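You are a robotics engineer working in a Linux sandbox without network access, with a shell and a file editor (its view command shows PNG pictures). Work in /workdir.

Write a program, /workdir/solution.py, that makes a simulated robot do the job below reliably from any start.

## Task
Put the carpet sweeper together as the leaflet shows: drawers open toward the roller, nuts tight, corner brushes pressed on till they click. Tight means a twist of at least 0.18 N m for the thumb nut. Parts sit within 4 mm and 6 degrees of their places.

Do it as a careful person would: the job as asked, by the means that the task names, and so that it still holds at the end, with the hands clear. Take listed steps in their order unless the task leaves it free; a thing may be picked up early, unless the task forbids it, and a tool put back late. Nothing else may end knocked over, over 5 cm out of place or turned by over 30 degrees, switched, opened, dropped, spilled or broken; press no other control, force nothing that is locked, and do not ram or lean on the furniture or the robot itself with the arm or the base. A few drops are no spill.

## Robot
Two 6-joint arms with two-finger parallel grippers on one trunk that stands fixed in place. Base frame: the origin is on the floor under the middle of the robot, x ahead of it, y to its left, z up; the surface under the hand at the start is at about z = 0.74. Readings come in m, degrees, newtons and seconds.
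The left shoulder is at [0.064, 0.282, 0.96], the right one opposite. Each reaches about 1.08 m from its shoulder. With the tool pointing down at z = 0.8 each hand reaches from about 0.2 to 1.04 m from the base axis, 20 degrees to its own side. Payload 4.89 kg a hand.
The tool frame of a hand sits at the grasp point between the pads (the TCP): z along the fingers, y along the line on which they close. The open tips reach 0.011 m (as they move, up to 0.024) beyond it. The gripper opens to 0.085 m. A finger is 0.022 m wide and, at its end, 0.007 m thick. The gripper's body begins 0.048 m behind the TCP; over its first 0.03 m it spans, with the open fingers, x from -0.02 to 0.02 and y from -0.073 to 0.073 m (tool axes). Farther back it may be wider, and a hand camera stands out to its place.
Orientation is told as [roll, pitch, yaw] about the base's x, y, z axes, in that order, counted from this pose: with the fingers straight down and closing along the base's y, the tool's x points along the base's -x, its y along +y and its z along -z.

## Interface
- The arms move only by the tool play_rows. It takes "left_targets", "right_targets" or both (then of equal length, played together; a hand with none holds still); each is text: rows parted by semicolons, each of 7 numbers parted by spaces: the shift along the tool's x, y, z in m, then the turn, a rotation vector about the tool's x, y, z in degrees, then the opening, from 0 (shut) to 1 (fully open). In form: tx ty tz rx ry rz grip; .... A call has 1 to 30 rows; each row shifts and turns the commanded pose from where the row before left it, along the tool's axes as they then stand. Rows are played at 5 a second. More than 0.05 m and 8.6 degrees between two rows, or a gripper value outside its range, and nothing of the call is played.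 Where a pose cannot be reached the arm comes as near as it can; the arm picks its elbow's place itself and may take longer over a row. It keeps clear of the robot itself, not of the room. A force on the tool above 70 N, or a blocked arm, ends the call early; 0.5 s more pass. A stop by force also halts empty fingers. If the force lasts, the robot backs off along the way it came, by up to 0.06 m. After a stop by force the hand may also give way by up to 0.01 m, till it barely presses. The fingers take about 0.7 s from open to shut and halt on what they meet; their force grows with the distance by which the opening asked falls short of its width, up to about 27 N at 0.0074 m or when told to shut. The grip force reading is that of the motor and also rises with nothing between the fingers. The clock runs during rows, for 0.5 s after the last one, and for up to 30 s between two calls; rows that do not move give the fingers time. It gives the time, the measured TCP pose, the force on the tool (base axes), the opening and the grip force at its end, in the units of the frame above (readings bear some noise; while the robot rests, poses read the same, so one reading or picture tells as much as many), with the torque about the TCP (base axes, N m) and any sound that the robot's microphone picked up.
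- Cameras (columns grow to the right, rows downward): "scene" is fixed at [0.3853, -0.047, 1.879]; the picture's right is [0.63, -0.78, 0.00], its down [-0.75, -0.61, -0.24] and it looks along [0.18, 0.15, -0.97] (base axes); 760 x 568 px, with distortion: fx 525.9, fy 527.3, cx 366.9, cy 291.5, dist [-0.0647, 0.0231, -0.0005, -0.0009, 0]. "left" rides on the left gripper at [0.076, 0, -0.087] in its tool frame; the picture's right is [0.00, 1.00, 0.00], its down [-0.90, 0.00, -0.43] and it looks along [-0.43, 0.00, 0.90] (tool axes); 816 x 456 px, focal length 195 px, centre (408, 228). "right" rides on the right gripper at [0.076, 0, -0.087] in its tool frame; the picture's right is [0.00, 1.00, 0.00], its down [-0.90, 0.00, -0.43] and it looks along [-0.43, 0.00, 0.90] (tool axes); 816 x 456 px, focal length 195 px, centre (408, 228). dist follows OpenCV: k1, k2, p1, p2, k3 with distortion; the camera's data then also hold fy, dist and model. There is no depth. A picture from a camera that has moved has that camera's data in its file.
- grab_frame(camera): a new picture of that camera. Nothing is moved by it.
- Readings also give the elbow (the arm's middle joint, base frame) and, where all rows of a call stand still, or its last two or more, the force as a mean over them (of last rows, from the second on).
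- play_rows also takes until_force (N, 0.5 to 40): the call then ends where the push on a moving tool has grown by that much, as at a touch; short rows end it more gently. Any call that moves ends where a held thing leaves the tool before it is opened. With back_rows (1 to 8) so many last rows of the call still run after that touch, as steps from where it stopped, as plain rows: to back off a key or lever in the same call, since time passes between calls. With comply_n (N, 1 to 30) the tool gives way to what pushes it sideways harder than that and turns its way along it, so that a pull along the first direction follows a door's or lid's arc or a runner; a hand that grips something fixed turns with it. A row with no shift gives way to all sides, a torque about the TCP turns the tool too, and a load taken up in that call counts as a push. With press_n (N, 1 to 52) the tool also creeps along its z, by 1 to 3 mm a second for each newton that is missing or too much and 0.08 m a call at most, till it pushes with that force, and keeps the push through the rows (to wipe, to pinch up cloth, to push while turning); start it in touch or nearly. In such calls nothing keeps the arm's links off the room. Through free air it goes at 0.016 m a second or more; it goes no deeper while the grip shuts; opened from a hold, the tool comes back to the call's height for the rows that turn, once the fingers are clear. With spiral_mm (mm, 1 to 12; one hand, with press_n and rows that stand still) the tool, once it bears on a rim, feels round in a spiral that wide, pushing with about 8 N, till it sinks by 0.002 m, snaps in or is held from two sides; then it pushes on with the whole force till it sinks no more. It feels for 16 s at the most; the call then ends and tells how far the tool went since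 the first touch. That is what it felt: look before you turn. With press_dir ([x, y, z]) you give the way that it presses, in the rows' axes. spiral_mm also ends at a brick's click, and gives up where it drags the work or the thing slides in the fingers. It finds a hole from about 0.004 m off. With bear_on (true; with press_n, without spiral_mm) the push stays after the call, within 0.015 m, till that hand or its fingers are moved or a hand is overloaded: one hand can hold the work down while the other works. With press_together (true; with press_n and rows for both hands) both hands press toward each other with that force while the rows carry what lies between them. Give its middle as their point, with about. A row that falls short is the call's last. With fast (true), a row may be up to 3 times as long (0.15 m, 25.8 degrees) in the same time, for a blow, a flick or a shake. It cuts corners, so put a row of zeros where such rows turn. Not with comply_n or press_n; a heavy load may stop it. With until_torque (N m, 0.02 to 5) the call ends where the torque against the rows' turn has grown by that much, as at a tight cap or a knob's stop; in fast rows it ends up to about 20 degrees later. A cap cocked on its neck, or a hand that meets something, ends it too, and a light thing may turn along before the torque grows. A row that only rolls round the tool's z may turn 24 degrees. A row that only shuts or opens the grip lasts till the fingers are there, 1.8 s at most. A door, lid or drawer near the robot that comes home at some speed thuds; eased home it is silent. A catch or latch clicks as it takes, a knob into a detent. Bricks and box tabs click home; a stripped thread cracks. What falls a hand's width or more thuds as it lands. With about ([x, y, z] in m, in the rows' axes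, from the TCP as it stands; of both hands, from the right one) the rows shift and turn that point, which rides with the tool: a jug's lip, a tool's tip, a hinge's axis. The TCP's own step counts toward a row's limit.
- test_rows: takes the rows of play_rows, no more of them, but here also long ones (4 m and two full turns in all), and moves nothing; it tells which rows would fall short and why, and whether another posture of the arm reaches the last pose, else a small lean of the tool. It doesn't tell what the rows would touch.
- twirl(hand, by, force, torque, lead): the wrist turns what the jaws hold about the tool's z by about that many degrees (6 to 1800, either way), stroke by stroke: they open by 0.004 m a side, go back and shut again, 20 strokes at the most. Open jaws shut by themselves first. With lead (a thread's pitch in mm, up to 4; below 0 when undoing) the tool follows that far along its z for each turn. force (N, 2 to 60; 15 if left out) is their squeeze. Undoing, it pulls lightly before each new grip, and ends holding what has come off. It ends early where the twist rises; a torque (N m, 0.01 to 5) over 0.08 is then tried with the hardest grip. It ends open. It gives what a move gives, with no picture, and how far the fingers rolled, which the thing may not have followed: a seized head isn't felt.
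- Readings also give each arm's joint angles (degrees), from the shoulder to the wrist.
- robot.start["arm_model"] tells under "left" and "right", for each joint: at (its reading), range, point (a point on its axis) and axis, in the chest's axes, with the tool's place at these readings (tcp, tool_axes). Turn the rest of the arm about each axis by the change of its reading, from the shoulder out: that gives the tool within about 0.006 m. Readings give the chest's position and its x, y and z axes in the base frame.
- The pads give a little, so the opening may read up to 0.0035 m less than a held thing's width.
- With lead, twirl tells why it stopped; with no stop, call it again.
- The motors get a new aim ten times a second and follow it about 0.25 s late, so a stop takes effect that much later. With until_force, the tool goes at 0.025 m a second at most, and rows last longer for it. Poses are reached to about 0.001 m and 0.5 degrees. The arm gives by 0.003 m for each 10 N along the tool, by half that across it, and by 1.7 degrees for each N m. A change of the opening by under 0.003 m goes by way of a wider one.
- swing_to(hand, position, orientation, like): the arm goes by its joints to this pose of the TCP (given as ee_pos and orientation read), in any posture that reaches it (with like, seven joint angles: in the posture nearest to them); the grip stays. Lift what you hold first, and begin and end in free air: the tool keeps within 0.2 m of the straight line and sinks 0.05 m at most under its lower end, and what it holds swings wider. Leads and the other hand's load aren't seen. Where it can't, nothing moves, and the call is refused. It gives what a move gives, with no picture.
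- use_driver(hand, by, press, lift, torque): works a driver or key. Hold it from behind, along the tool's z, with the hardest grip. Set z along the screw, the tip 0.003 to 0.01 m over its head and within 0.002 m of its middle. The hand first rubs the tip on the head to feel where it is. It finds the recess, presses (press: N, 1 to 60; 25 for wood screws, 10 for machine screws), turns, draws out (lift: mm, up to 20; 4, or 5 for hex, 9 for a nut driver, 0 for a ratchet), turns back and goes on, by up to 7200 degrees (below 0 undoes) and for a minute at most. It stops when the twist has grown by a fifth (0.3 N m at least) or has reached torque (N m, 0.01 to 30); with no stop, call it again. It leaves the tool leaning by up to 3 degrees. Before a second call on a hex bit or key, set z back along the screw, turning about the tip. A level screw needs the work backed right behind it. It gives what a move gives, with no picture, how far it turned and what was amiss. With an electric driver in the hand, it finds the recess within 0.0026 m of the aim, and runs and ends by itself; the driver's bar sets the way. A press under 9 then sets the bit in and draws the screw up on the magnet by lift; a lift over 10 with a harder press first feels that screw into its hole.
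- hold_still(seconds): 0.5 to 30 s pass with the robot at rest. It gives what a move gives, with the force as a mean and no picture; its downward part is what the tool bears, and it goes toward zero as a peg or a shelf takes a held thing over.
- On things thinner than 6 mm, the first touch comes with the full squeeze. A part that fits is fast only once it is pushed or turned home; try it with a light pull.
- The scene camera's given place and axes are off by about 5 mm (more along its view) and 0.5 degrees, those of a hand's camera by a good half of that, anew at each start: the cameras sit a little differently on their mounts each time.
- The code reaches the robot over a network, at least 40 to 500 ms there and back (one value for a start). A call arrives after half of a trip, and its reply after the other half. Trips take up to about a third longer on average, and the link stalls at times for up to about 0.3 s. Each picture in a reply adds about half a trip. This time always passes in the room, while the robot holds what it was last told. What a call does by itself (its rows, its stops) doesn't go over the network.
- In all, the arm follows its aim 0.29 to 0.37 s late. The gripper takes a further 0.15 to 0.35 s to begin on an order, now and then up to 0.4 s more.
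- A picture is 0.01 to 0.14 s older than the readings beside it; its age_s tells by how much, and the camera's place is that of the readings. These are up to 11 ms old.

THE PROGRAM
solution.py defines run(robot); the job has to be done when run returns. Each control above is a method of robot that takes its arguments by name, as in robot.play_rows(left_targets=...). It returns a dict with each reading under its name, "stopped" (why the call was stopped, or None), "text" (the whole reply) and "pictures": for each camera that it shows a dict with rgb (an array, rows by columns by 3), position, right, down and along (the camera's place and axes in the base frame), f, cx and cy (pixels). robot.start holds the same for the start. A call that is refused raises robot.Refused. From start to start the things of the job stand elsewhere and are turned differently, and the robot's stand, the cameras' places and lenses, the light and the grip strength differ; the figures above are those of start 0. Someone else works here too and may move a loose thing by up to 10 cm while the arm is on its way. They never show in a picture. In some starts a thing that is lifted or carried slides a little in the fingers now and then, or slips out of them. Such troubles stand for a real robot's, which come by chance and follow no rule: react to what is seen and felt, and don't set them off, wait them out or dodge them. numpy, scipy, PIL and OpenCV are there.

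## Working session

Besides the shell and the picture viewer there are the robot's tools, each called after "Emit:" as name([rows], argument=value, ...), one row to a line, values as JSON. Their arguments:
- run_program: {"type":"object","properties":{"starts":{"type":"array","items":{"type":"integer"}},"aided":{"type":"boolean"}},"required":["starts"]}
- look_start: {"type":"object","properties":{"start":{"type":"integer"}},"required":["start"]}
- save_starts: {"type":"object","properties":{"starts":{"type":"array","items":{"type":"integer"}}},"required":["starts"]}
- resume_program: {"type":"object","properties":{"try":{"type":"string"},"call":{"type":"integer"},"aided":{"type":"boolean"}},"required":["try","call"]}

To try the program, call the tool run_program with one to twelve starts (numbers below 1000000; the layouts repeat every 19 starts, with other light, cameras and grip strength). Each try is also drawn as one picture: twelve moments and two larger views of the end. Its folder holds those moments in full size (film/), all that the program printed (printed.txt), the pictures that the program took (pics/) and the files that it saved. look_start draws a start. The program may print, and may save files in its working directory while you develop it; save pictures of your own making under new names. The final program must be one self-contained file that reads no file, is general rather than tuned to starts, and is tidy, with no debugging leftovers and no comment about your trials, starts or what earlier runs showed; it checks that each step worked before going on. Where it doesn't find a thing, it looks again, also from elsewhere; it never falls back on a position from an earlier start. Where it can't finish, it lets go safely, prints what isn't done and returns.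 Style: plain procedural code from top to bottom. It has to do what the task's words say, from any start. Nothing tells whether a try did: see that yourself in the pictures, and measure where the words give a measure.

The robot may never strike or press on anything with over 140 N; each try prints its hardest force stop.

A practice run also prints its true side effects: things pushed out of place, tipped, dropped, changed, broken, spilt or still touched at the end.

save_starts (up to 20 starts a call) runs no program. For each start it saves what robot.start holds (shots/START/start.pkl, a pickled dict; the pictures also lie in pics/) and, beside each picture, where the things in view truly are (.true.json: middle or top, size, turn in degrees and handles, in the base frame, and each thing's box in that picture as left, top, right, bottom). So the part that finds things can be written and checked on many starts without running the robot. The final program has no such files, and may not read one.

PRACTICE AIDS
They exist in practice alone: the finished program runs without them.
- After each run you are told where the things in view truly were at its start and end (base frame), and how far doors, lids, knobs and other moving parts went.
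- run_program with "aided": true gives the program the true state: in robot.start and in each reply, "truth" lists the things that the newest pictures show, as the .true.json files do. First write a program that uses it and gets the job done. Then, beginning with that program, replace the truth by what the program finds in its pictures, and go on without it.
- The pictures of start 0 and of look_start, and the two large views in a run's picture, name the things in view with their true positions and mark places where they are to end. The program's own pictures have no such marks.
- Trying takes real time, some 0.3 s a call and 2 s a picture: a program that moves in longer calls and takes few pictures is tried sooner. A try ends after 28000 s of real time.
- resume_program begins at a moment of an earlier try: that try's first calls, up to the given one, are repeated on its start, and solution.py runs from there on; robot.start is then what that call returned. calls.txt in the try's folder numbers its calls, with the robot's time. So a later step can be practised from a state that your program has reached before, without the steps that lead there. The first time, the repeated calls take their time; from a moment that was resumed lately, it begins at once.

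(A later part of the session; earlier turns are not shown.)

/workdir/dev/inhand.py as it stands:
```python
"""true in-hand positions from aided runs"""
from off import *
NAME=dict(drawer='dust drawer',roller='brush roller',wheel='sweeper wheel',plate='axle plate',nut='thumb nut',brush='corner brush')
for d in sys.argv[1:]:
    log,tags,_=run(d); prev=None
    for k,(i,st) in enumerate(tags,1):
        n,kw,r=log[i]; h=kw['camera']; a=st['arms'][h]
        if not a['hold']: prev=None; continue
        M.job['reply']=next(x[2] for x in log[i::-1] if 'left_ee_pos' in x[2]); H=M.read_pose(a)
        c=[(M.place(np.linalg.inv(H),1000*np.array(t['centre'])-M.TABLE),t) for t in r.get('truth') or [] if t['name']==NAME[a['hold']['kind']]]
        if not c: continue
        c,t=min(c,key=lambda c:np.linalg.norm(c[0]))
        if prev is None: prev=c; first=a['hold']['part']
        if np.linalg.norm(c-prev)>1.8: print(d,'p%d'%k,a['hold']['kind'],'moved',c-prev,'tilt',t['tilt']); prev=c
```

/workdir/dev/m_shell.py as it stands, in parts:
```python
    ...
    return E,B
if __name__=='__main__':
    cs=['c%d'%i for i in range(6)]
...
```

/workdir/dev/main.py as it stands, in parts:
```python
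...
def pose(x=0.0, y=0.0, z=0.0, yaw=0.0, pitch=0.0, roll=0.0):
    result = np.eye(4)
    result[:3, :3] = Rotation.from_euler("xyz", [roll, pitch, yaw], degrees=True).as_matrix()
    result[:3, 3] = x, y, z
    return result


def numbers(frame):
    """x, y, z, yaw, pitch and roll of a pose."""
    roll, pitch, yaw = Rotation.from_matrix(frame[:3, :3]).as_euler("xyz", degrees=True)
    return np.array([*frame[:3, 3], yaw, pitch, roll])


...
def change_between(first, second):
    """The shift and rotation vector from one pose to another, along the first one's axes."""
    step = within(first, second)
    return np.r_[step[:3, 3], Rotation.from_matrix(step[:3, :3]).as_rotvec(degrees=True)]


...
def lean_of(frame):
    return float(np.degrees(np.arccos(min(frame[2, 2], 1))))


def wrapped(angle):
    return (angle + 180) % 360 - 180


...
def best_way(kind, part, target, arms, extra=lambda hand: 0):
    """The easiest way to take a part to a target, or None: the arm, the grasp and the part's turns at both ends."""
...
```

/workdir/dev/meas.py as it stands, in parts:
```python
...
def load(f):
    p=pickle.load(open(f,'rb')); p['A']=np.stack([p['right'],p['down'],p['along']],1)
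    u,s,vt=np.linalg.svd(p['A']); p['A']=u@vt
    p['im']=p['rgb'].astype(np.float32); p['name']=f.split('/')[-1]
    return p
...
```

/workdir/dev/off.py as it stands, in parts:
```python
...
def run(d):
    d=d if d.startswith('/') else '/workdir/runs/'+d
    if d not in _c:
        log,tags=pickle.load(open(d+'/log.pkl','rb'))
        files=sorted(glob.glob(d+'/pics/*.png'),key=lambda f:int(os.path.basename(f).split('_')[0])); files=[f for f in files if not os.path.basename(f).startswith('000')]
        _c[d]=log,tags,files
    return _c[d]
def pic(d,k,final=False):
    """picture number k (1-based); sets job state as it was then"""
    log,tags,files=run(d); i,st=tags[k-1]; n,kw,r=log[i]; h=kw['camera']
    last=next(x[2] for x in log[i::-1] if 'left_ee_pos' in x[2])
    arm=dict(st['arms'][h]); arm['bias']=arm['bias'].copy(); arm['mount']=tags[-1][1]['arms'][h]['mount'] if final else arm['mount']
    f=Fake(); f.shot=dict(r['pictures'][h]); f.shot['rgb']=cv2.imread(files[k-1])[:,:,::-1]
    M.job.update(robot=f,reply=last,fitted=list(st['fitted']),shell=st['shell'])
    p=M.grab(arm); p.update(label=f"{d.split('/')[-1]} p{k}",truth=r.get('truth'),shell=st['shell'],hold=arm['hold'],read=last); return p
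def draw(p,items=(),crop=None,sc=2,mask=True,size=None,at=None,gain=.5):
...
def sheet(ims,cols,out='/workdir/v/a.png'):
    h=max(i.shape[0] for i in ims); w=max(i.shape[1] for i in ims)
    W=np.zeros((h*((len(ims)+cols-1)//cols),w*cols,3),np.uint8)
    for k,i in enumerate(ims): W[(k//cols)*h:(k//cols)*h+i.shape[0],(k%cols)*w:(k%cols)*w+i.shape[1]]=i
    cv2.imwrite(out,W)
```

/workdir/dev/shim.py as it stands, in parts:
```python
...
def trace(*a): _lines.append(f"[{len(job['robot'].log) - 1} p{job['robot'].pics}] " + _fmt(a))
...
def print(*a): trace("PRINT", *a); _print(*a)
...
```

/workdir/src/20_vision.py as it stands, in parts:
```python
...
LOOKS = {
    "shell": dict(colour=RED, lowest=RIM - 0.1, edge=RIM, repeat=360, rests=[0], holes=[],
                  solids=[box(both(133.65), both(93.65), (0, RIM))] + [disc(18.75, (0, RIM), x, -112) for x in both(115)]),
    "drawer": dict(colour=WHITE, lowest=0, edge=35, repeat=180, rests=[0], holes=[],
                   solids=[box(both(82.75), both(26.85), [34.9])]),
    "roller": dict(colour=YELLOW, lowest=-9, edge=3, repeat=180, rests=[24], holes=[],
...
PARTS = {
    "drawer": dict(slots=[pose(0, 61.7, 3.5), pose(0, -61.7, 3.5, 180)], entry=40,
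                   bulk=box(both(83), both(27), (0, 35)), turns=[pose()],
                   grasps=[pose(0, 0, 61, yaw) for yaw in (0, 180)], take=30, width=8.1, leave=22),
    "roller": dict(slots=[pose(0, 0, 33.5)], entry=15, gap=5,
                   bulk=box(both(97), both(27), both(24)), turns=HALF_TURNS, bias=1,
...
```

```bash
cd /workdir && grep -E "TRIAL|before|after|HEARD|slid|seated|STOP|PRINT" runs/016_start8/trace.txt | cut -c1-330 | sed 's/  */ /g' | head -70
```

```text
[87 p26] TRIAL wheel creep 0 0 shell moved [-0.4 -0. 0.1]
[88 p26] before [-0.1 -0.2 8.9 0.3 -0. -0.2] F [-0.4 0.9 -0.2] t 117.5 w 15.9 None []
[89 p26] after [-0.1 -0.2 5.8 0.3 -0. -0.2] F [-0.1 0.3 -0.1] t 118.7 w 15.9 None []
[92 p27] TRIAL wheel spiral 1.30 0 shell moved [-0.2 -0.1 0. ]
[93 p27] before [ 1.2 -0.1 3.6 -0.3 0.2 0.3] F [-0.9 0.5 -1. ] t 124.3 w 15.9 stopped in row 11 (left hand): the force on the tool changed by as much as was asked; the commanded pose now lies on the row's line, as far along as the tool got []
[94 p27] STOP play_rows stopped in row 2 (left hand): it sank and bears again, or is held from two sides; the commanded pose is now the measured one
[94 p27] after [-0.6 -1. 0.3 1.2 -0.2 0.3] F [-2.1 -1.4 -0.2] t 132.7 w 15.9 stopped in row 2 (left hand): it sank and bears again, or is held from two sides; the commanded pose is now the measured one ['stopped in row 2 (left hand): it sank and bears again, or is held from two sides; the commanded pose is now the measured one']
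[97 p28] TRIAL wheel comply -1.30 0 shell moved [ 0.7 -1.3 -0.1]
[98 p28] before [-1.1 0.2 -0. 0.1 -0.2 0.2] F [-0.6 0.2 -0.4] t 139.0 w 15.9 stopped in row 13 (left hand): the force on the tool changed by as much as was asked; the commanded pose now lies on the row's line, as far along as the tool got []
[99 p28] after [-1.1 0.2 -0.1 0.1 0.2 0.2] F [-0.8 -0.5 7.6] t 140.9 w 15.9 None []
[102 p29] TRIAL wheel spiral 0 2.20 shell moved [ 0.6 -1.1 -0.1]
[103 p29] before [-0.7 2.7 4.9 0.1 0.2 -0.3] F [0. 0.1 0.8] t 146.2 w 15.9 stopped in row 8 (left hand): the force on the tool changed by as much as was asked; the commanded pose now lies on the row's line, as far along as the tool got []
[104 p29] STOP play_rows stopped in row 2 (left hand): it sank and bears again, or is held from two sides; the commanded pose is now the measured one
[104 p29] after [-1. 2.2 4.5 0.6 -0.8 2. ] F [-1.8 -1.5 1.2] t 152.6 w 15.9 stopped in row 2 (left hand): it sank and bears again, or is held from two sides; the commanded pose is now the measured one ['stopped in row 2 (left hand): it sank and bears again, or is held from two sides; the commanded pose is now the measured one']
[109 p30] seated wheel [ 0.3 1.2 0.1 0. -0. 0.1] 0.60
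[130 p36] TRIAL wheel comply 1.30 0 shell moved [ 0.1 -0.4 -0.1]
[131 p36] before [ 0.1 0.4 -0. -0.1 -0.2 -0.2] F [0.5 0. 0.4] t 188.8 w 16.4 stopped in row 15 (left hand): the force on the tool changed by as much as was asked; the commanded pose now lies on the row's line, as far along as the tool got []
[132 p36] after [ 0.1 0.4 -0.1 -0.2 -0.3 -0.2] F [ 0. -1.5 7.2] t 190.8 w 16.4 None []
[135 p37] TRIAL wheel spiral -1.30 -2 shell moved [0. 0. 0.1]
[136 p37] before [-1. -1.3 -0.3 -0.1 0. 0.3] F [-0.7 0.8 1.4] t 197.0 w 16.4 stopped in row 13 (left hand): the force on the tool changed by as much as was asked; the commanded pose now lies on the row's line, as far along as the tool got []
[137 p37] STOP play_rows stopped in row 2 (left hand): it sank and bears again, or is held from two sides; the commanded pose is now the measured one
[137 p37] after [-2. -1.2 -0.1 -0.1 -0.9 -0. ] F [-0.7 -0.2 1. ] t 204.2 w 16.4 stopped in row 2 (left hand): it sank and bears again, or is held from two sides; the commanded pose is now the measured one ['stopped in row 2 (left hand): it sank and bears again, or is held from two sides; the commanded pose is now the measured on
[140 p38] TRIAL wheel creep 0 0 shell moved [ 2. -1.8 -0.4]
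[141 p38] before [ 0.2 -0. 8.8 0.1 -0.3 -0. ] F [ 0. -0.6 -0.2] t 208.6 w 16.4 None []
[142 p38] after [ 0.4 -0. 7.1 0.2 -0.3 -0. ] F [-0.9 -0.5 2.4] t 209.8 w 16.4 None []
[145 p39] TRIAL wheel spiral 0 0 shell moved [ 1.8 -1.7 -0.3]
[146 p39] before [ 0.1 0.2 7. -0.1 0.2 -0. ] F [-0.2 0.3 -0.2] t 214.7 w 16.4 stopped in row 8 (left hand): the force on the tool changed by as much as was asked; the commanded pose now lies on the row's line, as far along as the tool got []
[147 p39] STOP play_rows stopped in row 2 (left hand): it sank and bears again, or is held from two sides; the commanded pose is now the measured one
[147 p39] after [0.6 0.6 4.2 1.5 0.4 3.1] F [ 0.5 -1.7 1.2] t 224.1 w 16.4 stopped in row 2 (left hand): it sank and bears again, or is held from two sides; the commanded pose is now the measured one ['stopped in row 2 (left hand): it sank and bears again, or is held from two sides; the commanded pose is now the measured one']
[152 p40] seated wheel [0.8 0.1 0.1 0. 0. 1.2] 0.67
[173 p46] TRIAL wheel creep 0 0 shell moved [ 0. -0.1 0. ]
[174 p46] before [-0.2 0.3 9.2 0.1 -0. -0.2] F [ 0.2 0.4 -0.7] t 257.8 w 16.0 None []
[175 p46] after [ 0. 0.3 6. 0.1 -0. -0.2] F [ 1. -0.8 -0.2] t 258.9 w 16.0 None []
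[178 p47] TRIAL wheel spiral 1.30 0 shell moved [ 0.1 -0.1 -0. ]
[179 p47] before [ 1.1 -0.2 3.9 0.1 0.1 -0.3] F [-0.3 -0.2 0.1] t 264.6 w 16.0 stopped in row 10 (left hand): the force on the tool changed by as much as was asked; the commanded pose now lies on the row's line, as far along as the tool got []
[180 p47] STOP play_rows stopped in row 2 (left hand): it sank and bears again, or is held from two sides; the commanded pose is now the measured one
[180 p47] after [-4.5 -0.8 0.1 -0.2 -0.2 0.6] F [-0.7 0.9 1.8] t 272.9 w 16.0 stopped in row 2 (left hand): it sank and bears again, or is held from two sides; the commanded pose is now the measured one ['stopped in row 2 (left hand): it sank and bears again, or is held from two sides; the commanded pose is now the measured one'
[183 p48] TRIAL wheel comply -1.30 0 shell moved [-1.2 -2.6 0.7]
[184 p48] before [-1. 0.1 5.6 0.2 0.1 0.1] F [-0.4 0.3 0.6] t 278.3 w 16.0 stopped in row 9 (left hand): the force on the tool changed by as much as was asked; the commanded pose now lies on the row's line, as far along as the tool got []
[185 p48] after [-2. -0.3 4.5 0.3 0.1 0.1] F [-3.2 0.8 7.8] t 280.3 w 16.0 None []
[188 p49] TRIAL wheel spiral 0 2.20 shell moved [-1.3 -2.7 0.7]
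[189 p49] before [ 0.5 2.2 9.1 -0.2 -0.1 0.1] F [-1.5 0.3 1.2] t 284.8 w 16.0 stopped in row 4 (left hand): the force on the tool changed by as much as was asked; the commanded pose now lies on the row's line, as far along as the tool got []
[190 p49] STOP play_rows stopped in row 2 (left hand): it sank and bears again, or is held from two sides; the commanded pose is now the measured one
[190 p49] after [-4.2 1.6 0.8 0.7 0.7 1.1] F [0.9 1.2 0.8] t 295.0 w 16.0 stopped in row 2 (left hand): it sank and bears again, or is held from two sides; the commanded pose is now the measured one ['stopped in row 2 (left hand): it sank and bears again, or is held from two sides; the commanded pose is now the measured one']
[195 p50] seated wheel [ 0.3 1.1 0.2 -0. 0. 0. ] 0.94
[216 p56] TRIAL wheel comply 1.30 0 shell moved [-0.1 0.1 0. ]
[217 p56] before [ 1.6 0.3 3.8 0.2 0.1 -0.2] F [-0.1 1.2 0.5] t 330.3 w 16.2 stopped in row 10 (left hand): the force on the tool changed by as much as was asked; the commanded pose now lies on the row's line, as far along as the tool got []
[218 p56] after [ 0.7 0.5 0.1 0.2 0.1 -0.2] F [ 0.5 0.7 -0.2] t 332.3 w 16.2 None []
[221 p57] TRIAL wheel spiral -1.30 -2 shell moved [-0.2 0. 0.1]
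[222 p57] before [-0.3 -1.6 5.3 -0.2 -0.2 0.3] F [ 0.7 0. -0.1] t 338.0 w 16.2 stopped in row 10 (left hand): the force on the tool changed by as much as was asked; the commanded pose now lies on the row's line, as far along as the tool got []
[223 p57] STOP play_rows stopped in row 2 (left hand): it sank and bears again, or is held from two sides; the commanded pose is now the measured one
[223 p57] after [-4.8 2.1 -0. 0.1 0.4 -0.6] F [-0.3 0.9 1.2] t 349.4 w 16.2 stopped in row 2 (left hand): it sank and bears again, or is held from two sides; the commanded pose is now the measured one ['stopped in row 2 (left hand): it sank and bears again, or is held from two sides; the commanded pose is now the measured one']
[226 p58] TRIAL wheel creep 0 0 shell moved [-1.2 -3.5 1.1]
[227 p58] before [-0.4 0.1 13.9 -0.2 -0.2 -0. ] F [-0.2 -0.1 -0.8] t 353.5 w 16.2 stopped in row 3 (left hand): the force on the tool changed by as much as was asked; the commanded pose now lies on the row's line, as far along as the tool got []
[228 p58] after [-1. 0.1 11.7 -0.2 -0.2 -0. ] F [-1.1 0. 0.5] t 354.6 w 16.2 None []
[231 p59] TRIAL wheel spiral 0 0 shell moved [-1.4 -3.7 1.1]
[232 p59] before [-0.4 0. 14.1 -0.1 -0. -0. ] F [ 0.1 0.3 -0.5] t 358.6 w 16.2 stopped in row 3 (left hand): the force on the tool changed by as much as was asked; the commanded pose now lies on the row's line, as far along as the tool got []
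[233 p59] STOP play_rows stopped in row 2 (left hand): it sank and bears again, or is held from two sides; the commanded pose is now the measured one
[233 p59] after [-2.4 -0.1 6.6 -0.4 -0. 0.4] F [ 1. -0.1 1.2] t 361.5 w 16.2 stopped in row 2 (left hand): it sank and bears again, or is held from two sides; the commanded pose is now the measured one ['stopped in row 2 (left hand): it sank and bears again, or is held from two sides; the commanded pose is now the measured one']
[238 p60] seated wheel [-0.1 -2.1 0.1 -0. -0. 0. ] 0.58
[263 p66] TRIAL brush spiral 1.50 0 shell moved [-0.4 0.3 -0.2]
[264 p66] HEARD ['heard: snap']
[264 p66] before [ 0.5 0.1 0.1 0. -0.1 -0.2] F [-1.7 -0.5 -0.8] t 414.2 w 45.1 stopped in row 13 (left hand): the force on the tool changed by as much as was asked; the commanded pose now lies on the row's line, as far along as the tool got []
[265 p66] STOP play_rows stopped in row 2 (left hand): it sank and bears again, or is held from two sides; the commanded pose is now the measured one
[265 p66] after [ 2.2 0.6 -9.3 -0.4 -0.5 -0.5] F [-1.3 0.4 -0.3] t 426.9 w 44.8 stopped in row 2 (left hand): it sank and bears again, or is held from two sides; the commanded pose is now the measured one ['stopped in row 2 (left hand): it sank and bears again, or is held from two sides; the commanded pose is now the measured on
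[266 p67] slid brush [ 1.1 0. 7.3 0.2 -2.3 -0. ]
[271 p68] seated brush [ 0.4 -0.3 0.2 0. 0. 0. ] 0.99
[294 p74] TRIAL brush spiral 0 -1.50 shell moved [0.4 0. 0.1]
[295 p74] before [ 0.3 -0.5 4.2 0.2 0. -0. ] F [ 0.3 1.7 -0.4] t 467.0 w 44.4 stopped in row 12 (right hand): the force on the tool changed by as much as was asked; the commanded pose now lies on the row's line, as far along as the tool got []
[296 p74] STOP play_rows stopped in row 2 (right hand): it sank and bears again, or is held from two sides; the commanded pose is now the measured one
```

```bash
cd /workdir && python3 - <<'EOF'
import re,glob,numpy as np
np.set_printoptions(precision=1,suppress=True,linewidth=200)
vec=lambda s:np.array(re.search(r'\[([^\]p]*)\]',s[s.index(']')+1:]).group(1).split(),float)
rows=[]
for f in sorted(glob.glob('runs/016_*/trace.txt')):
    L=open(f).read().split('\n'); T=[i for i,l in enumerate(L) if 'TRIAL' in l]
    for n,i in enumerate(T):
        w=L[i].split(); kind,how=w[3],w[4]; sh=vec(L[i]); blk=L[i+1:i+7]
        b=vec(next(l for l in blk if ' before' in l)); a=vec(next(l for l in blk if ' after' in l))
        nxt=vec(L[T[n+1]])-sh if n+1<len(T) and int(L[T[n+1]].split()[0][1:])-int(w[0][1:])<8 else None
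        heard=[('B' if j<[k for k,l in enumerate(blk) if ' before' in l][0] else 'A') for j,l in enumerate(blk) if 'HEARD' in l]
        rows.append((kind,how,f[9:16],np.linalg.norm(sh[:2]),b,a,nxt,heard))
for kind,how in (('wheel','comply'),('brush','spiral')):
    print(kind,how)
    for r in rows:
        if r[:2]==(kind,how) and r[3]<1.2 and (kind=='brush' or r[4][2]>1.5): print('  ',r[2],r[4][:3],'->',r[5],'shell',r[6],r[7])
print('wheel first contacts with the shell in place')
print(np.array(sorted([tuple(r[4][:3]) for r in rows if r[0]=='wheel' and r[1]!='creep' and r[3]<.8])).T)
EOF
```

```text
wheel comply
   start11 [ 1.5 -0.9  3.6] -> [-0.4 -0.4  0.1 -0.2  0.  -0. ] shell [0.3 0.  0. ] []
   start11 [ 1.  -0.1  4.1] -> [ 0.5  0.6  0.4 -0.   0.1  0.2] shell [ 0.3 -0.3  0. ] []
   start12 [1.  0.4 3.6] -> [ 1.   0.3 -0.1 -0.  -0.2  0.1] shell [-0.2  0.1  0. ] []
   start12 [0.8 0.6 3.7] -> [-0.4  1.1  0.1  0.   0.1  0.1] shell [-0.1 -0.1  0. ] []
   start13 [ 2.3 -0.4  5.1] -> [ 1.5 -0.4  4.2 -0.2  0.3  0. ] shell [ 0.3 -0.1  0. ] []
   start13 [1.1 1.6 3.2] -> [ 1.1  0.9  0.  -0.  -0.  -0.1] shell [ 0.3  0.  -0.1] []
   start2/ [ 1.5 -0.2  3.5] -> [ 0.5 -0.1 -0.3  0.3  0.1 -0.2] shell [-0.4  0.1  0.1] []
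   start2/ [0.7 0.1 3.7] -> [ 0.1  0.7  0.1  0.2 -0.1 -0.1] shell [ 0.  -0.2 -0.1] []
   start5/ [ 1.8 -0.7  4. ] -> [ 1.3 -0.7  3.7 -0.3  0.   0. ] shell [ 0.1  0.  -0. ] []
   start5/ [2.2 0.4 5.3] -> [ 0.3  0.3  0.4  0.1 -0.1 -0. ] shell [0.  0.1 0. ] []
   start6/ [3.4 0.8 5.4] -> [ 1.8  0.6  3.7 -0.4  0.2  0.3] shell [-0.2  0.5 -0.2] []
   start6/ [1.5 0.1 4.2] -> [ 0.1  0.6  0.1 -0.2  0.4 -0.1] shell [0.1 0.  0. ] []
   start8/ [1.6 0.3 3.8] -> [ 0.7  0.5  0.1  0.2  0.1 -0.2] shell [-0.1 -0.1  0.1] []
   start9/ [1.2 0.2 3.4] -> [ 0.2  0.9 -0.2 -0.1  0.2  0.1] shell [0.  0.2 0. ] []
   start9/ [ 1.6 -0.2  4.4] -> [ 0.8  0.4  0.3 -0.1 -0.   0.2] shell [-0.1 -0.1 -0. ] []
brush spiral
   start11 [ 0.8 -0.1 -0.2] -> [ -2.4   1.2 -10.4  -1.3  -0.3  -0.6] shell None ['B']
   start11 [-0.2 -0.2  7.9] -> [ 0.4 -0.2 -0.2 -0.1  0.   0.2] shell None ['A']
   start12 [ 1.6 -0.2  7.7] -> [ 1.  -0.1 -1.4  0.1 -0.2 -0.1] shell None ['A']
   start12 [ 0.3 -1.4  9.4] -> [ 4.5  4.5 -6.4  1.2 -0.2 -0.1] shell None ['A']
   start13 [ 0.5  0.1 -0.7] -> [  2.8   0.7 -30.2   0.6  -0.   -0.1] shell None ['B']
   start13 [ 0.9 -1.3 21.1] -> [ 1.2 -1.7 14.6  0.1 -0.  -1.2] shell None []
   start2/ [2.4 1.  8. ] -> [  0.4  -0.6 -34.   -0.    0.4   0.2] shell None ['A']
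   start2/ [-0.5 -1.7 21.4] -> [-0.6  0.   9.7  0.5 -0.1  0.2] shell None []
   start5/ [-0.1 -0.4  0.1] -> [-4.  -0.8 -7.1 -2.1 -0.1  1.1] shell None ['B']
   start5/ [-0.7 -2.3  9.3] -> [ 0.7 -0.6 -1.9  0.2 -0.1 -0.5] shell None ['A']
   start6/ [-0.7 -2.5  9. ] -> [ -0.3   0.6 -33.8  -0.1  -0.1   0. ] shell None ['A']
   start8/ [0.5 0.1 0.1] -> [ 2.2  0.6 -9.3 -0.4 -0.5 -0.5] shell None ['B']
   start8/ [ 0.3 -0.5  4.2] -> [ 0.3 -0.6 -1.2  0.1  0.   0.1] shell None ['A']
   start9/ [1.8 0.2 8.7] -> [ 0.2 -0.2 -0.3  0.4  0.2 -0.1] shell None ['A']
   start9/ [ 0.3 -1.   0.4] -> [-1.6 -3.8 -7.5 -1.2  0.1  3. ] shell None ['B']
wheel first contacts with the shell in place
[[-1.2 -1.  -0.7 -0.7 -0.7 -0.6 -0.5 -0.5 -0.4 -0.4 -0.3 -0.2 -0.2  0.1  0.1  0.1  0.4  0.4  0.7  0.7  0.8  0.8  0.8  1.   1.   1.   1.   1.1  1.1  1.1  1.1  1.2  1.2  1.2  1.4  1.5  1.5  1.5  1.5
   1.5  1.6  1.6  1.6  1.7  1.8  2.2  2.3]
 [-2.4 -1.3 -2.  -1.8 -1.5 -1.8 -2.4 -2.  -1.9 -1.6 -1.6 -2.7 -2.4 -2.1  0.2  0.4 -0.8  0.2  0.1  0.5 -2.6  0.6  1.3 -0.1  0.2  0.4  0.8 -0.3 -0.2  0.6  1.6 -0.1 -0.   0.2  0.1 -0.9 -0.8 -0.2 -0.
   0.1 -0.2 -0.2  0.3  0.5 -0.7  0.4 -0.4]
 [ 6.3 -0.3  3.2  0.4  0.6  4.3  5.4  3.5  5.1  4.8  5.3  4.6  4.9  4.8  0.3 -0.   4.   0.2  3.7  3.5  4.8  3.7  4.4  4.1  3.4  3.6  3.4  3.9  3.9  0.2  3.2  3.6  3.4  3.4  4.6  3.6  4.5  3.5 10.1
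   4.2  3.7  4.4  3.8  4.1  4.   5.3  5.1]]
```

```bash
cd /workdir && grep -hE "lowered nut|spiral|twirl|slid nut" runs/015_start{0,3,4,5,13,18}/trace.txt | sed 's/the twist at the wrist rose to the torque asked for/TORQUE/' | cut -c1-130 | grep -v "twirl None" ; grep -hE "lowered (drawer|plate|roller)" runs/015_*/trace.txt | awk '{print $4,$5,$6,$7,$8}' | sort | tr -d '[' | awk '{printf "%s %s (%s %s); ", $1,$2,$3,$4}'
```

```text
[366 p96] lowered nut 6.39 [ 0.5 -0.4 6.4 -0.3 -0. 0.1] False
[373 p96] STOP twirl TORQUE
[373 p96] twirl TORQUE 141.00 [-0.1 0.3 1. 0.1 -0.2 15.8]
[375 p96] STOP twirl TORQUE
[375 p96] twirl TORQUE 40.00 [ 0.3 0.6 2.2 -0.1 -0.2 15.5]
[403 p103] lowered nut 6.15 [ 0.1 -0.6 6.2 -0.1 -0.3 0.1] False
[410 p103] STOP twirl TORQUE
[410 p103] twirl TORQUE 77.00 [ -0. 0.8 0.9 -0.3 -0.1 -101. ]
[412 p103] STOP twirl TORQUE
[412 p103] twirl TORQUE 8.00 [ 0.2 0.9 1.1 -0. -0.1 -11.8]
[400 p106] lowered nut 10.98 [ 0.8 0.1 11. 0. 0.3 -0. ] False
[401 p106] spiral 6.28 [-0.2 0.3 6.3 0.1 -0.3 -0.6]
[408 p106] STOP twirl TORQUE
[408 p106] twirl TORQUE 10.00 [ 0. 0.6 1.8 -0.1 0.1 -16. ]
[410 p106] STOP twirl TORQUE
[410 p106] twirl TORQUE 16.00 [ -0.1 0.6 1.8 0. 0.1 -17.8]
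[440 p113] lowered nut 6.27 [-0.9 -0.6 6.3 -0.1 0. -0.1] False
[447 p113] STOP twirl TORQUE
[447 p113] twirl TORQUE 10.00 [ -0.1 0.2 1.3 0.2 0.1 -17.7]
[449 p113] STOP twirl TORQUE
[449 p113] twirl TORQUE 17.00 [ 0.4 -0. 1.4 0.1 -0. -19.5]
[392 p105] lowered nut 6.13 [-1.1 0.2 6.1 0.2 -0. 0.1] False
[399 p105] STOP twirl TORQUE
[399 p105] twirl TORQUE 8.00 [ -0.1 0.1 1.1 0.2 0.1 -13.1]
[401 p105] STOP twirl TORQUE
[401 p105] twirl TORQUE 1.00 [-0.1 0.1 1.2 0.2 0.1 -6.1]
[431 p112] lowered nut 6.06 [ 0.3 0.1 6.1 0. 0.1 -0.1] False
[438 p112] STOP twirl TORQUE
[438 p112] twirl TORQUE 9.00 [ -0.5 0.7 1.3 0.2 0.1 -20. ]
[440 p112] STOP twirl TORQUE
[440 p112] twirl TORQUE 20.00 [ 0. 0.4 2.5 0. 0.1 -24.4]
[347 p92] lowered nut 10.67 [ 0.8 -0.8 10.7 -0.2 -0.1 -0.1] False
[348 p92] spiral 6.27 [ 0. -0.8 6.3 -0.1 -0. -0.1]
[355 p92] STOP twirl TORQUE
[355 p92] twirl TORQUE 35.00 [ 0.7 -0.2 1.8 -0.3 -0.4 -46.8]
[357 p92] STOP twirl TORQUE
[357 p92] twirl TORQUE 1.00 [ 0.1 -0.3 1.9 0. 0. -5.3]
[385 p99] lowered nut 10.53 [-0.2 0.1 10.5 0.1 0. -0.2] False
[386 p99] spiral 6.13 [-0.5 -0.3 6.1 -0.1 0.1 0.3]
[393 p99] STOP twirl TORQUE
[393 p99] twirl TORQUE 9.00 [ 0.1 -0.2 1.3 -0.1 0.3 -15.6]
[395 p99] STOP twirl TORQUE
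[395 p99] twirl TORQUE 9.00 [ -0.1 -0.3 1.3 0.1 -0.1 -20.1]
[403 p107] lowered nut 5.72 [ 0.6 0.2 5.7 0. -0. 0. ] False
[410 p107] STOP twirl TORQUE
[410 p107] twirl TORQUE 0.00 [-0.4 0.3 1.2 0.2 -0.1 -6.4]
[412 p107] STOP twirl TORQUE
[412 p107] twirl TORQUE 1.00 [-0.3 0.4 1.2 0.1 -0.1 -7.8]
[449 p116] lowered nut 5.99 [ 0. -0.1 6. -0.1 -0.1 -0.2] False
[456 p116] STOP twirl TORQUE
[456 p116] twirl TORQUE 9.00 [ 0.4 -0.3 1.7 -0. -0.1 -18.9]
[458 p116] STOP twirl TORQUE
[458 p116] twirl TORQUE 19.00 [ -0.5 0.3 2. -0. -0.2 -21.7]
[349 p91] lowered nut 6.10 [-0.7 0.1 6.1 0.1 -0. -0.2] False
[356 p91] STOP twirl TORQUE
[356 p91] twirl TORQUE 38.00 [-0.3 1.1 1.7 -0. 0.2 14.6]
[358 p91] STOP twirl TORQUE
[358 p91] twirl TORQUE 43.00 [-0. 1.1 1.8 -0. 0.1 3.5]
[386 p98] lowered nut 6.13 [-0.9 0.3 6.1 0.1 0.1 0. ] False
[393 p98] STOP twirl TORQUE
[393 p98] twirl TORQUE 8.00 [ -0.5 0.4 1.9 -0. -0.3 -17. ]
[395 p98] STOP twirl TORQUE
[395 p98] twirl TORQUE 16.00 [ -0.4 0.2 1. 0.1 0.1 -18.2]
drawer -0.20 (-0.1 -0.2); drawer -0.30 (-0.1 -0.); drawer -0.35 (-1. 0.3); drawer -0.36 (-0. -0.1); drawer -0.37 (1.6 0.3); drawer -0.43 (-0.4 -0.1); drawer -0.49 (-0.9 0.2); drawer -0.50 (-0. -0.8); drawer -0.51 (-0.3 0.); drawer -0.56 (0.5 -1.); drawer -0.59 (0.3 -0.8); drawer -0.61 (0.3 0.3); drawer -0.62 (0. 0.5); drawer -0.62 (-0.5 -1.3); drawer -0.70 (0. 0.1); drawer -0.76 (0.4 0.); drawer 0.07 (1. -0.8); drawer 4.33 (0.9 0.8); drawer 4.33 (-0.1 0.4); drawer 4.33 (-0.3 0.5); drawer 4.53 (0.3 -0.1); drawer 4.53 (0.4 -0.6); drawer 4.73 (-0.5 -0.5); drawer 4.77 (-1. 0.3); drawer 6.29 (-0. -1.2); plate -0.09 (0.7 0.1); plate -0.30 (-0.8 0.2); plate 0.15 (0.5 0.5); plate 0.32 (0.5 0.6); plate 0.32 (0.7 -0.4); plate 0.35 (-0.1 0.7); plate 0.39 (0.3 -0.5); plate 0.45 (-0.4 -0.); plate 0.53 (-0.1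 0.1); plate 0.69 (0. -0.3); plate 0.84 (-0.5 0.2); plate 1.30 (0.2 0.2); plate 17.16 (0.8 0.3); plate 17.58 (0. 0.1); plate 17.66 (-0.6 0.1); plate 17.92 (0.2 -0.); plate 18.08 (0.3 0.); plate 18.15 (-0.3 0.1); plate 18.39 (1.3 -0.3); plate 18.57 (-0.1 0.2); plate 3.25 (0.2 0.3); plate 3.25 (-0.2 0.2); plate 3.25 (-0.3 0.2); plate 3.25 (-0.7 -0.1); plate 3.25 (0.3 0.5); plate 3.35 (0.3 0.4); plate 3.43 (0.2 -0.3); plate 3.53 (0.5 -0.4); plate 3.53 (-0.3 -0.4); plate 3.55 (0.3 -0.6); plate 3.55 (0.8 -0.1); plate 3.55 (0.8 0.); plate 3.56 (0.1 -0.5); plate 3.56 (0.1 0.1); plate 3.56 (-0.1 -0.9); plate 3.61 (-0.1 0.); plate 3.61 (-0.5 -0.5); plate 3.65 (0.9 -0.3); plate 3.65 (-0.2 0.); plate 3.65 (-0.2 0.4); plate 3.65 (0.1 0.3); plate 3.67 (-0.1 0.4); plate 3.69 (0.7 -0.1); plate 3.69 (-0.3 0.6); plate 3.71 (0.9 -0.5); plate 3.72 (0.6 0.2); plate 3.72 (-0.3 0.3); plate 3.73 (0.1 1.2); plate 3.73 (0.7 0.4); plate 3.76 (0.4 0.); plate 3.77 (0.6 0.3); plate 3.78 (0. 0.2); plate 3.78 (0.2 -0.3); plate 3.78 (-0.1 -0.6); plate 3.79 (0.3 0.1); plate 3.81 (1.1 0.2); plate 3.81 (-0.1 0.4); plate 3.82 (-0.1 -0.3); plate 3.83 (0.5 0.3); plate 3.85 (0.5 0.4); plate 3.85 (-0.1 0.1); plate 3.85 (-0.1 0.6); plate 3.87 (0.3 -0.6); plate 3.87 (-0.1 0.2); plate 3.89 (-0.8 -0.1); plate 3.91 (-0.3 -0.5); plate 3.92 (0.7 -0.4); plate 3.92 (-0.2 -0.); plate 3.95 (-0.1 0.2); plate 3.97 (-0.2 0.); plate 4.08 (-0.7 0.4); plate 4.09 (1.2 -0.4); plate 4.19 (-0.2 0.5); roller -0.17 (0.1 0.5); roller -0.20 (-0. -0.1); roller -0.32 (-0. 0.); roller -0.67 (-1.5 -0.7); roller 0.01 (0.2 -0.2); roller 1.03 (0.2 -0.7); roller 1.05 (0.9 -0.2); roller 1.48 (-0.4 -0.1); 
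```

```bash
cd /workdir && grep -E "left the tool" runs/01[2-6]*/trace.txt | cut -c1-150; cd dev; python3 inhand.py 015_start{0,3,4,5,9,10,13,18} 014_start{0,5} 2>&1 | cut -c1-110; cd ..; grep -E "slid" runs/016*/trace.txt | grep -v brush | cut -c1-100
```

```text
runs/014_start0/trace.txt:[116 p33] STOP play_rows stopped in row 10 (left hand): the held thing left the tool; the commanded pose is now the measured
runs/014_start0/trace.txt:[116 p33] PRINT Trying again: the left hand was stopped: stopped in row 10 (left hand): the held thing left the tool; the co
runs/015_start0/trace.txt:[312 p83] STOP play_rows stopped in row 4 (right hand): the held thing left the tool; the commanded pose is now the measured
runs/016_start12/trace.txt:[296 p74] STOP play_rows stopped in row 2 (right hand): the held thing left the tool; the commanded pose is now the measure
runs/016_start12/trace.txt:[296 p74] after [ 4.5 4.5 -6.4 1.2 -0.2 -0.1] F [ 0.6 -0.4 0.6] t 472.4 w 57.0 stopped in row 2 (right hand): the held thin
runs/016_start2/trace.txt:[263 p66] STOP play_rows stopped in row 2 (right hand): the held thing left the tool; the commanded pose is now the measured
runs/016_start2/trace.txt:[263 p66] after [ 0.4 -0.6 -34. -0. 0.4 0.2] F [-0.5 0.2 -0.8] t 440.9 w 41.4 stopped in row 2 (right hand): the held thing 
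runs/016_start6/trace.txt:[292 p74] STOP play_rows stopped in row 2 (right hand): the held thing left the tool; the commanded pose is now the measured
runs/016_start6/trace.txt:[292 p74] after [ -0.3 0.6 -33.8 -0.1 -0.1 0. ] F [-0.4 -0.2 -0.2] t 511.6 w 41.7 stopped in row 2 (right hand): the held th
015_start0 p50 wheel moved [-0.22  0.75 -5.2 ] tilt 90
015_start0 p51 wheel moved [ 0.65 -0.74 -6.43] tilt 90
015_start0 p78 plate moved [ 0.69  0.12 -2.13] tilt 2
015_start3 p49 drawer moved [ 0.19  0.04 -6.91] tilt 1
015_start3 p64 wheel moved [ 0.03  0.81 -2.6 ] tilt 90
015_start4 p70 wheel moved [-0.11 -0.31 -5.8 ] tilt 90
015_start10 p43 drawer moved [ 0.27  0.52 -5.3 ] tilt 0
015_start10 p78 wheel moved [ 0.02  0.15 -4.91] tilt 90
015_start10 p98 wheel moved [-1.64 -0.37 -5.7 ] tilt 90
015_start10 p160 plate moved [ 0.98 -0.5  -4.1 ] tilt 4
014_start0 p26 drawer moved [ 0.05 -0.62 -2.2 ] tilt 0
014_start0 p39 drawer moved [ 0.59  0.43 -3.1 ] tilt 1
014_start0 p47 roller moved [ 0.55 -1.99 -0.1 ] tilt 90
014_start0 p74 wheel moved [-0.05 -0.34 -5.6 ] tilt 90
014_start0 p111 brush moved [ 0.07 -1.88  1.8 ] tilt 12
014_start0 p125 brush moved [-0.38 -2.16  0.8 ] tilt 16
```

```bash
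cd /workdir && grep -E "^\[(10[0-9]|11[0-9]|12[0-2]) " runs/014_start0/trace.txt | cut -c1-130; grep -E "^\[(30[0-9]|31[0-9]|32[0-4]) " runs/015_start0/trace.txt | cut -c1-130; cd dev; python3 - <<'EOF'
from off import *
for d,c,h in (('014_start0',116,'left'),('015_start0',312,'right')):
    log,tags,_=run(d)
    for i in range(c-8,c+1):
        n,kw,r=log[i]
        if h+'_ee_pos' in r: print(i,n,r['time'],r[h+'_ee_pos'],r[h+'_opening'],len(kw.get(h+'_targets','').split(';')),[l for l in r['text'].split('\n') if 'heard' in l])
EOF
```

```text
[100 p29] close look drawer [689.2 338.3 0. 95. ] [689.6 338.9 0. 95. ]
[103 p30] confirm drawer [ 0.6 -0.9 0.1] 1.00
[103 p30] drawer side 0.80
[103 p30] plan drawer [688.7 338.2 0. -84.8] left [-84.8 -0. ] [458.3 78.6 64.5 3.1 0. ] direct
[107 p31] confirm drawer [-0.6 1. -0.1] 1.00
[109 p31] width 8.10
[110 p32] confirm drawer [ 0. -0. -0.3] 0.91
[110 p32] held [-0.3 0. 0.4 0. -0.3 0. ] -0.01 0.03 [ 0.1 -0. 0.1 0. -0.2 0. ]
[114 p33] in hand drawer [ 0. 0. -0.1 -0. -0. -0.1] 0.14 0.90 0.90 0.90 8.10
[116 p33] STOP play_rows stopped in row 10 (left hand): the held thing left the tool; the commanded pose is now the measured one
[116 p33] PRINT Trying again: the left hand was stopped: stopped in row 10 (left hand): the held thing left the tool; the commande
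[119 p34] close look drawer [523.5 265.3 0. 0. ] [570.7 339.3 0. 94.6]
[122 p35] confirm drawer [-0.1 -0.6 0. ] 1.00
[122 p35] drawer side 0.82
[122 p35] plan drawer [570.1 339.3 0. -85.4] left [-85.4 0. ] [458.3 78.6 64.5 3.1 0. ] direct
[301 p80] shell [0.1 0. 0.1] 1.00
[301 p80] seated plate [-0.5 -0.2 0. 0. 0. -0.3] 1.00
[304 p81] close look plate [ 751.1 -292.5 10. 98.2] [ 751.5 -292.1 10. 98.2]
[304 p81] plan plate [ 751.5 -292.1 10. -81.8] right [-81.8 -0. ] [565.8 67.2 59.1 93.3 0. ] []
[308 p82] confirm plate [ 0.2 0.4 -0. ] 1.00
[310 p82] width 57.70
[311 p83] confirm plate [-0.3 0. 0. ] 0.99
[311 p83] held [-0.2 0. 0.7 0.1 -0. 0. ] -0.06 0.18 [ 0.2 -0. -0.5 0. -0.1 0.2]
[312 p83] STOP play_rows stopped in row 4 (right hand): the held thing left the tool; the commanded pose is now the measured one
[314 p83] PRINT Trying again: the plate slipped out of the fingers.
[319 p84] close look plate [ 758.1 -335.8 0. 0. ] [ 752. -293.9 10. 97.9]
[319 p84] plan plate [ 752. -293.9 10. -82.1] right [-82.1 -0. ] [565.8 67.2 59.1 93.3 0. ] []
[323 p85] confirm plate [-0.2 0.5 0. ] 1.00
108 play_rows 176.8 [0.69, 0.3383, 0.8008] 0.0302 7 []
109 play_rows 178.7 [0.69, 0.3383, 0.8008] 0.0081 2 []
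111 play_rows 181.7 [0.6901, 0.3397, 0.8156] 0.0081 5 []
113 play_rows 184.0 [0.6896, 0.3391, 0.8811] 0.0081 4 []
116 play_rows 188.1 [0.5235, 0.2653, 0.8837] 0.0002 18 []
306 play_rows 565.8 [0.757, -0.3363, 0.8662] 0.074 12 []
307 play_rows 569.9 [0.7574, -0.3351, 0.7991] 0.074 15 []
309 play_rows 573.1 [0.7583, -0.3358, 0.7696] 0.074 7 []
310 play_rows 575.9 [0.7584, -0.3358, 0.7697] 0.0577 2 []
312 play_rows 579.2 [0.7581, -0.337, 0.784] 0.0001 4 []
```

```bash
cd /workdir
cd dev && python3 - <<'EOF'
from off import *
log,tags,_=run('016_start8'); print([k for k in log[264][2].keys()]); print(log[264][2]['text']); print(log[262][2].keys())
EOF
cat > plans.py <<'EOF'
"""which layouts need what, from the true places"""
from off import *
NAME={'dust drawer':'drawer','brush roller':'roller','sweeper wheel':'wheel','axle plate':'plate','thumb nut':'nut','corner brush':'brush'}
arms=[dict(name='left',side=1),dict(name='right',side=-1)]
for s in range(19):
    T={}
    for f in glob.glob(f'/workdir/shots/{s}/pics/*.true.json'):
        d=json.load(open(f)); d=d['things'] if 'things' in d else list(d.values())[0]
        for t in d: T[(t['name'],tuple(t['centre']))]=t
    sh=[t for t in T.values() if t['name']=='sweeper shell'][0]; c=1000*np.array(sh['centre'])
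    S=M.pose(c[0],c[1],0,sh['yaw'])@M.pose(y=-10); out=[]
    for name,kind in NAME.items():
        parts=[M.pose(*(1000*np.array(t['centre'][:2])),M.LOOKS[kind]['rests'][0],t['yaw']+90*(kind=='plate')) for t in T.values() if t['name']==name]
        R=M.PARTS[kind]; rows=[]
        for p in parts:
            row=''
            for sl in R['slots']:
                w=M.best_way(kind,p,S@sl,arms)
                row+='-' if w is None else (w['arm']['name'][0].upper() if max(M.lean_of(w['part']@w['grasp']),M.lean_of(w['turn']@w['grasp']))>1 else w['arm']['name'][0])
            rows.append(row)
        out.append(f"{kind[0]}:"+','.join(rows))
    print(s,M.numbers(S)[[0,1,3]].round(),' '.join(out))
EOF
python3 plans.py
```

```text
['stopped', 'text', 'time', 'left_ee_pos', 'left_orientation', 'left_ft_force', 'left_ft_torque', 'left_opening', 'left_gripper_force', 'left_joint angles', 'left_elbow', 'right_ee_pos', 'right_orientation', 'right_ft_force', 'right_ft_torque', 'right_opening', 'right_gripper_force', 'right_joint angles', 'right_elbow', "left joints allow a turn about the tool's z of", 'chest position', 'chest axes', 'heard', 'stopped in row 13 (left hand)', 'truth', 'pictures']
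time: 414.2
left_ee_pos: [0.5079, 0.1455, 0.8097]
left_orientation: [0.0, -0.2, -0.6]
left_ft_force: [-1.7, -0.5, -0.8]
left_ft_torque: [0.09, 0.01, -0.04]
left_opening: 0.0451
left_gripper_force: 9.6
left_joint angles: [16.7, 21.9, 0.0, 118.8, 140.9, 90.1, 16.2]
left_elbow: [0.2084, 0.3678, 1.3519]
right_ee_pos: [0.4294, -0.4805, 1.0408]
right_orientation: [0.2, -0.1, 0.4]
right_ft_force: [0.4, 0.2, 0.4]
right_ft_torque: [-0.02, -0.01, 0.03]
right_opening: 0.0854
right_gripper_force: 0.2
right_joint angles: [-30.4, -18.4, 0.0, 120.3, 101.8, 89.8, -30.8]
right_elbow: [-0.0493, -0.3456, 1.3622]
left joints allow a turn about the tool's z of: [190.0, -150.0]
chest position: [0.0001, 0.0001, 0.9602]
chest axes: [[1.0, 0.0, 0.0], [0.0, 1.0, 0.0], [0.0, 0.0, 1.0]]
heard: snap
stopped in row 13 (left hand): the force on the tool changed by as much as was asked; the commanded pose now lies on the row's line, as far along as the tool got
dict_keys(['stopped', 'text', 'time', 'left_ee_pos', 'left_orientation', 'left_ft_force', 'left_ft_torque', 'left_opening', 'left_gripper_force', 'left_joint angles', 'left_elbow', 'right_ee_pos', 'right_orientation', 'right_ft_force', 'right_ft_torque', 'right_opening', 'right_gripper_force', 'right_joint angles', 'right_elbow', "left joints allow a turn about the tool's z of", 'chest position', 'chest axes', 'truth', 'pictures'])
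0 [463.  17.   3.] d:ll,ll r:l w:llll,llll,llll,llll p:rr,rr n:rr,rr b:ll,rr
1 [801.  79. -90.] d:ll,ll r:l w:lllL,lllL,lllL,lllL p:-r,-r n:-r,lr b:rr,lr
2 [646. -20. -89.] d:lr,ll r:l w:llll,llll,llll,llll p:rr,rr n:rr,rr b:lr,rr
3 [638.  -8. -89.] d:rl,ll r:l w:llll,llll,llll,llll p:rr,rr n:rr,lr b:rr,rr
4 [648.  65. -91.] d:ll,ll r:l w:llll,llll,llll,llll p:lr,rr n:lr,lr b:lr,lr
5 [ 741. -133.  -90.] d:rr,-l r:r w:llL-,llL-,llL-,LLRR p:rr,rr n:rr,rr b:rr,rr
6 [765. -31. -91.] d:rl,ll r:l w:lllL,lllL,lllL,lllL p:rr,rr n:rr,lr b:lr,rr
7 [808. -14. -91.] d:-l,-l r:l w:lllL,lllL,LLLL,LLLL p:rr,rr n:-r,-r b:lr,rr
8 [626.  29. -92.] d:ll,ll r:l w:llll,llll,llll,llll p:rr,rr n:rr,rr b:lr,lr
9 [598.  34. -91.] d:ll,ll r:l w:llll,llll,llll,llll p:rr,rr n:rr,rr b:rr,rr
10 [ 809. -131.  -88.] d:-l,-l r:r w:LLL-,LLL-,LLL-,LLL- p:rr,rr n:rr,rr b:rr,rr
11 [694. -75. -86.] d:ll,ll r:l w:lllL,lllL,lllL,lllL p:rr,rr n:lr,rr b:rr,rr
12 [701.  29. -90.] d:ll,ll r:l w:llll,llll,llll,llll p:rr,rr n:lr,rr b:lr,lr
13 [425. -42.   0.] d:ll,rl r:l w:llll,llll,llll,llll p:rr,rr n:rr,rr b:lr,rr
14 [736. -60. -88.] d:ll,ll r:l w:lllL,lllL,lllL,lllL p:rr,rr n:rr,rr b:rr,lr
15 [708. -21. -91.] d:rr,ll r:l w:llll,llll,llll,llll p:rr,rr n:rr,lr b:rr,rr
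16 [708.  30. -91.] d:ll,ll r:l w:llll,llll,llll,llll p:rr,rr n:lr,lr b:rr,rr
17 [748. -20. -96.] d:ll,ll r:l w:lllL,lllL,lllL,lllL p:rr,rr n:rr,rr b:lr,rr
18 [528. -37.  81.] d:ll,lr r:l w:llll,llll,llll,llll p:rr,rr n:rr,rr b:rr,rr
```

```bash
cd /workdir/dev && cat > t.py <<'EOF'
from off import *
import re
def seated(kind,name,runs):
    S=[]
    for d in runs:
        L=open(f'/workdir/runs/{d}/trace.txt').read(); log,tags,_=run(d)
        for k in [int(k) for k in re.findall(r' p(\d+)\] seated '+kind,L)]:
            p=pic(d,k); st=tags[min(k,len(tags)-1)][1]
            if not st['fitted'] or k>=len(tags): continue
            slot=st['fitted'][-1][1]; T=st['shell']@slot
            c,t=min(((1000*np.array(t['centre'])-M.TABLE,t) for t in p['truth'] if t['name']==name),key=lambda c:np.linalg.norm(c[0][:2]-T[:2,3]))
            S.append((p,T,M.pose(*c,t['yaw']),t,st['shell']))
    return S
RUNS=[os.path.basename(d) for d in sorted(glob.glob('/workdir/runs/01[56]_*'))]
if __name__=='__main__':
    S=seated('wheel','sweeper wheel',RUNS); print(len(S))
    bad=[s for s in S if abs(M.wrapped(2*M.change_between(s[1],s[2])[5]))>12]; good=[s for s in S if not any(s is b for b in bad)]
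    print(len(bad),[ (M.change_between(s[1],s[2])[:3].round(),s[3]['tilt']) for s in bad])
    sheet([draw(p,[],sc=2.4,size=(90,90),at=T[:3,3],mask=False,gain=.9) for p,T,F,t,_ in bad[:9]+good[::6][:9]],6)
EOF
python3 t.py
```

```text
65
9 [(array([1., 2., 2.]), 99), (array([ 0., -1.,  2.]), 98), (array([-0.,  2.,  2.]), 98), (array([0., 7., 4.]), 93), (array([-1., -3.,  2.]), 98), (array([0., 3., 1.]), 103), (array([1., 3., 1.]), 103), (array([1., 3., 1.]), 104), (array([0., 3., 1.]), 104)]
```

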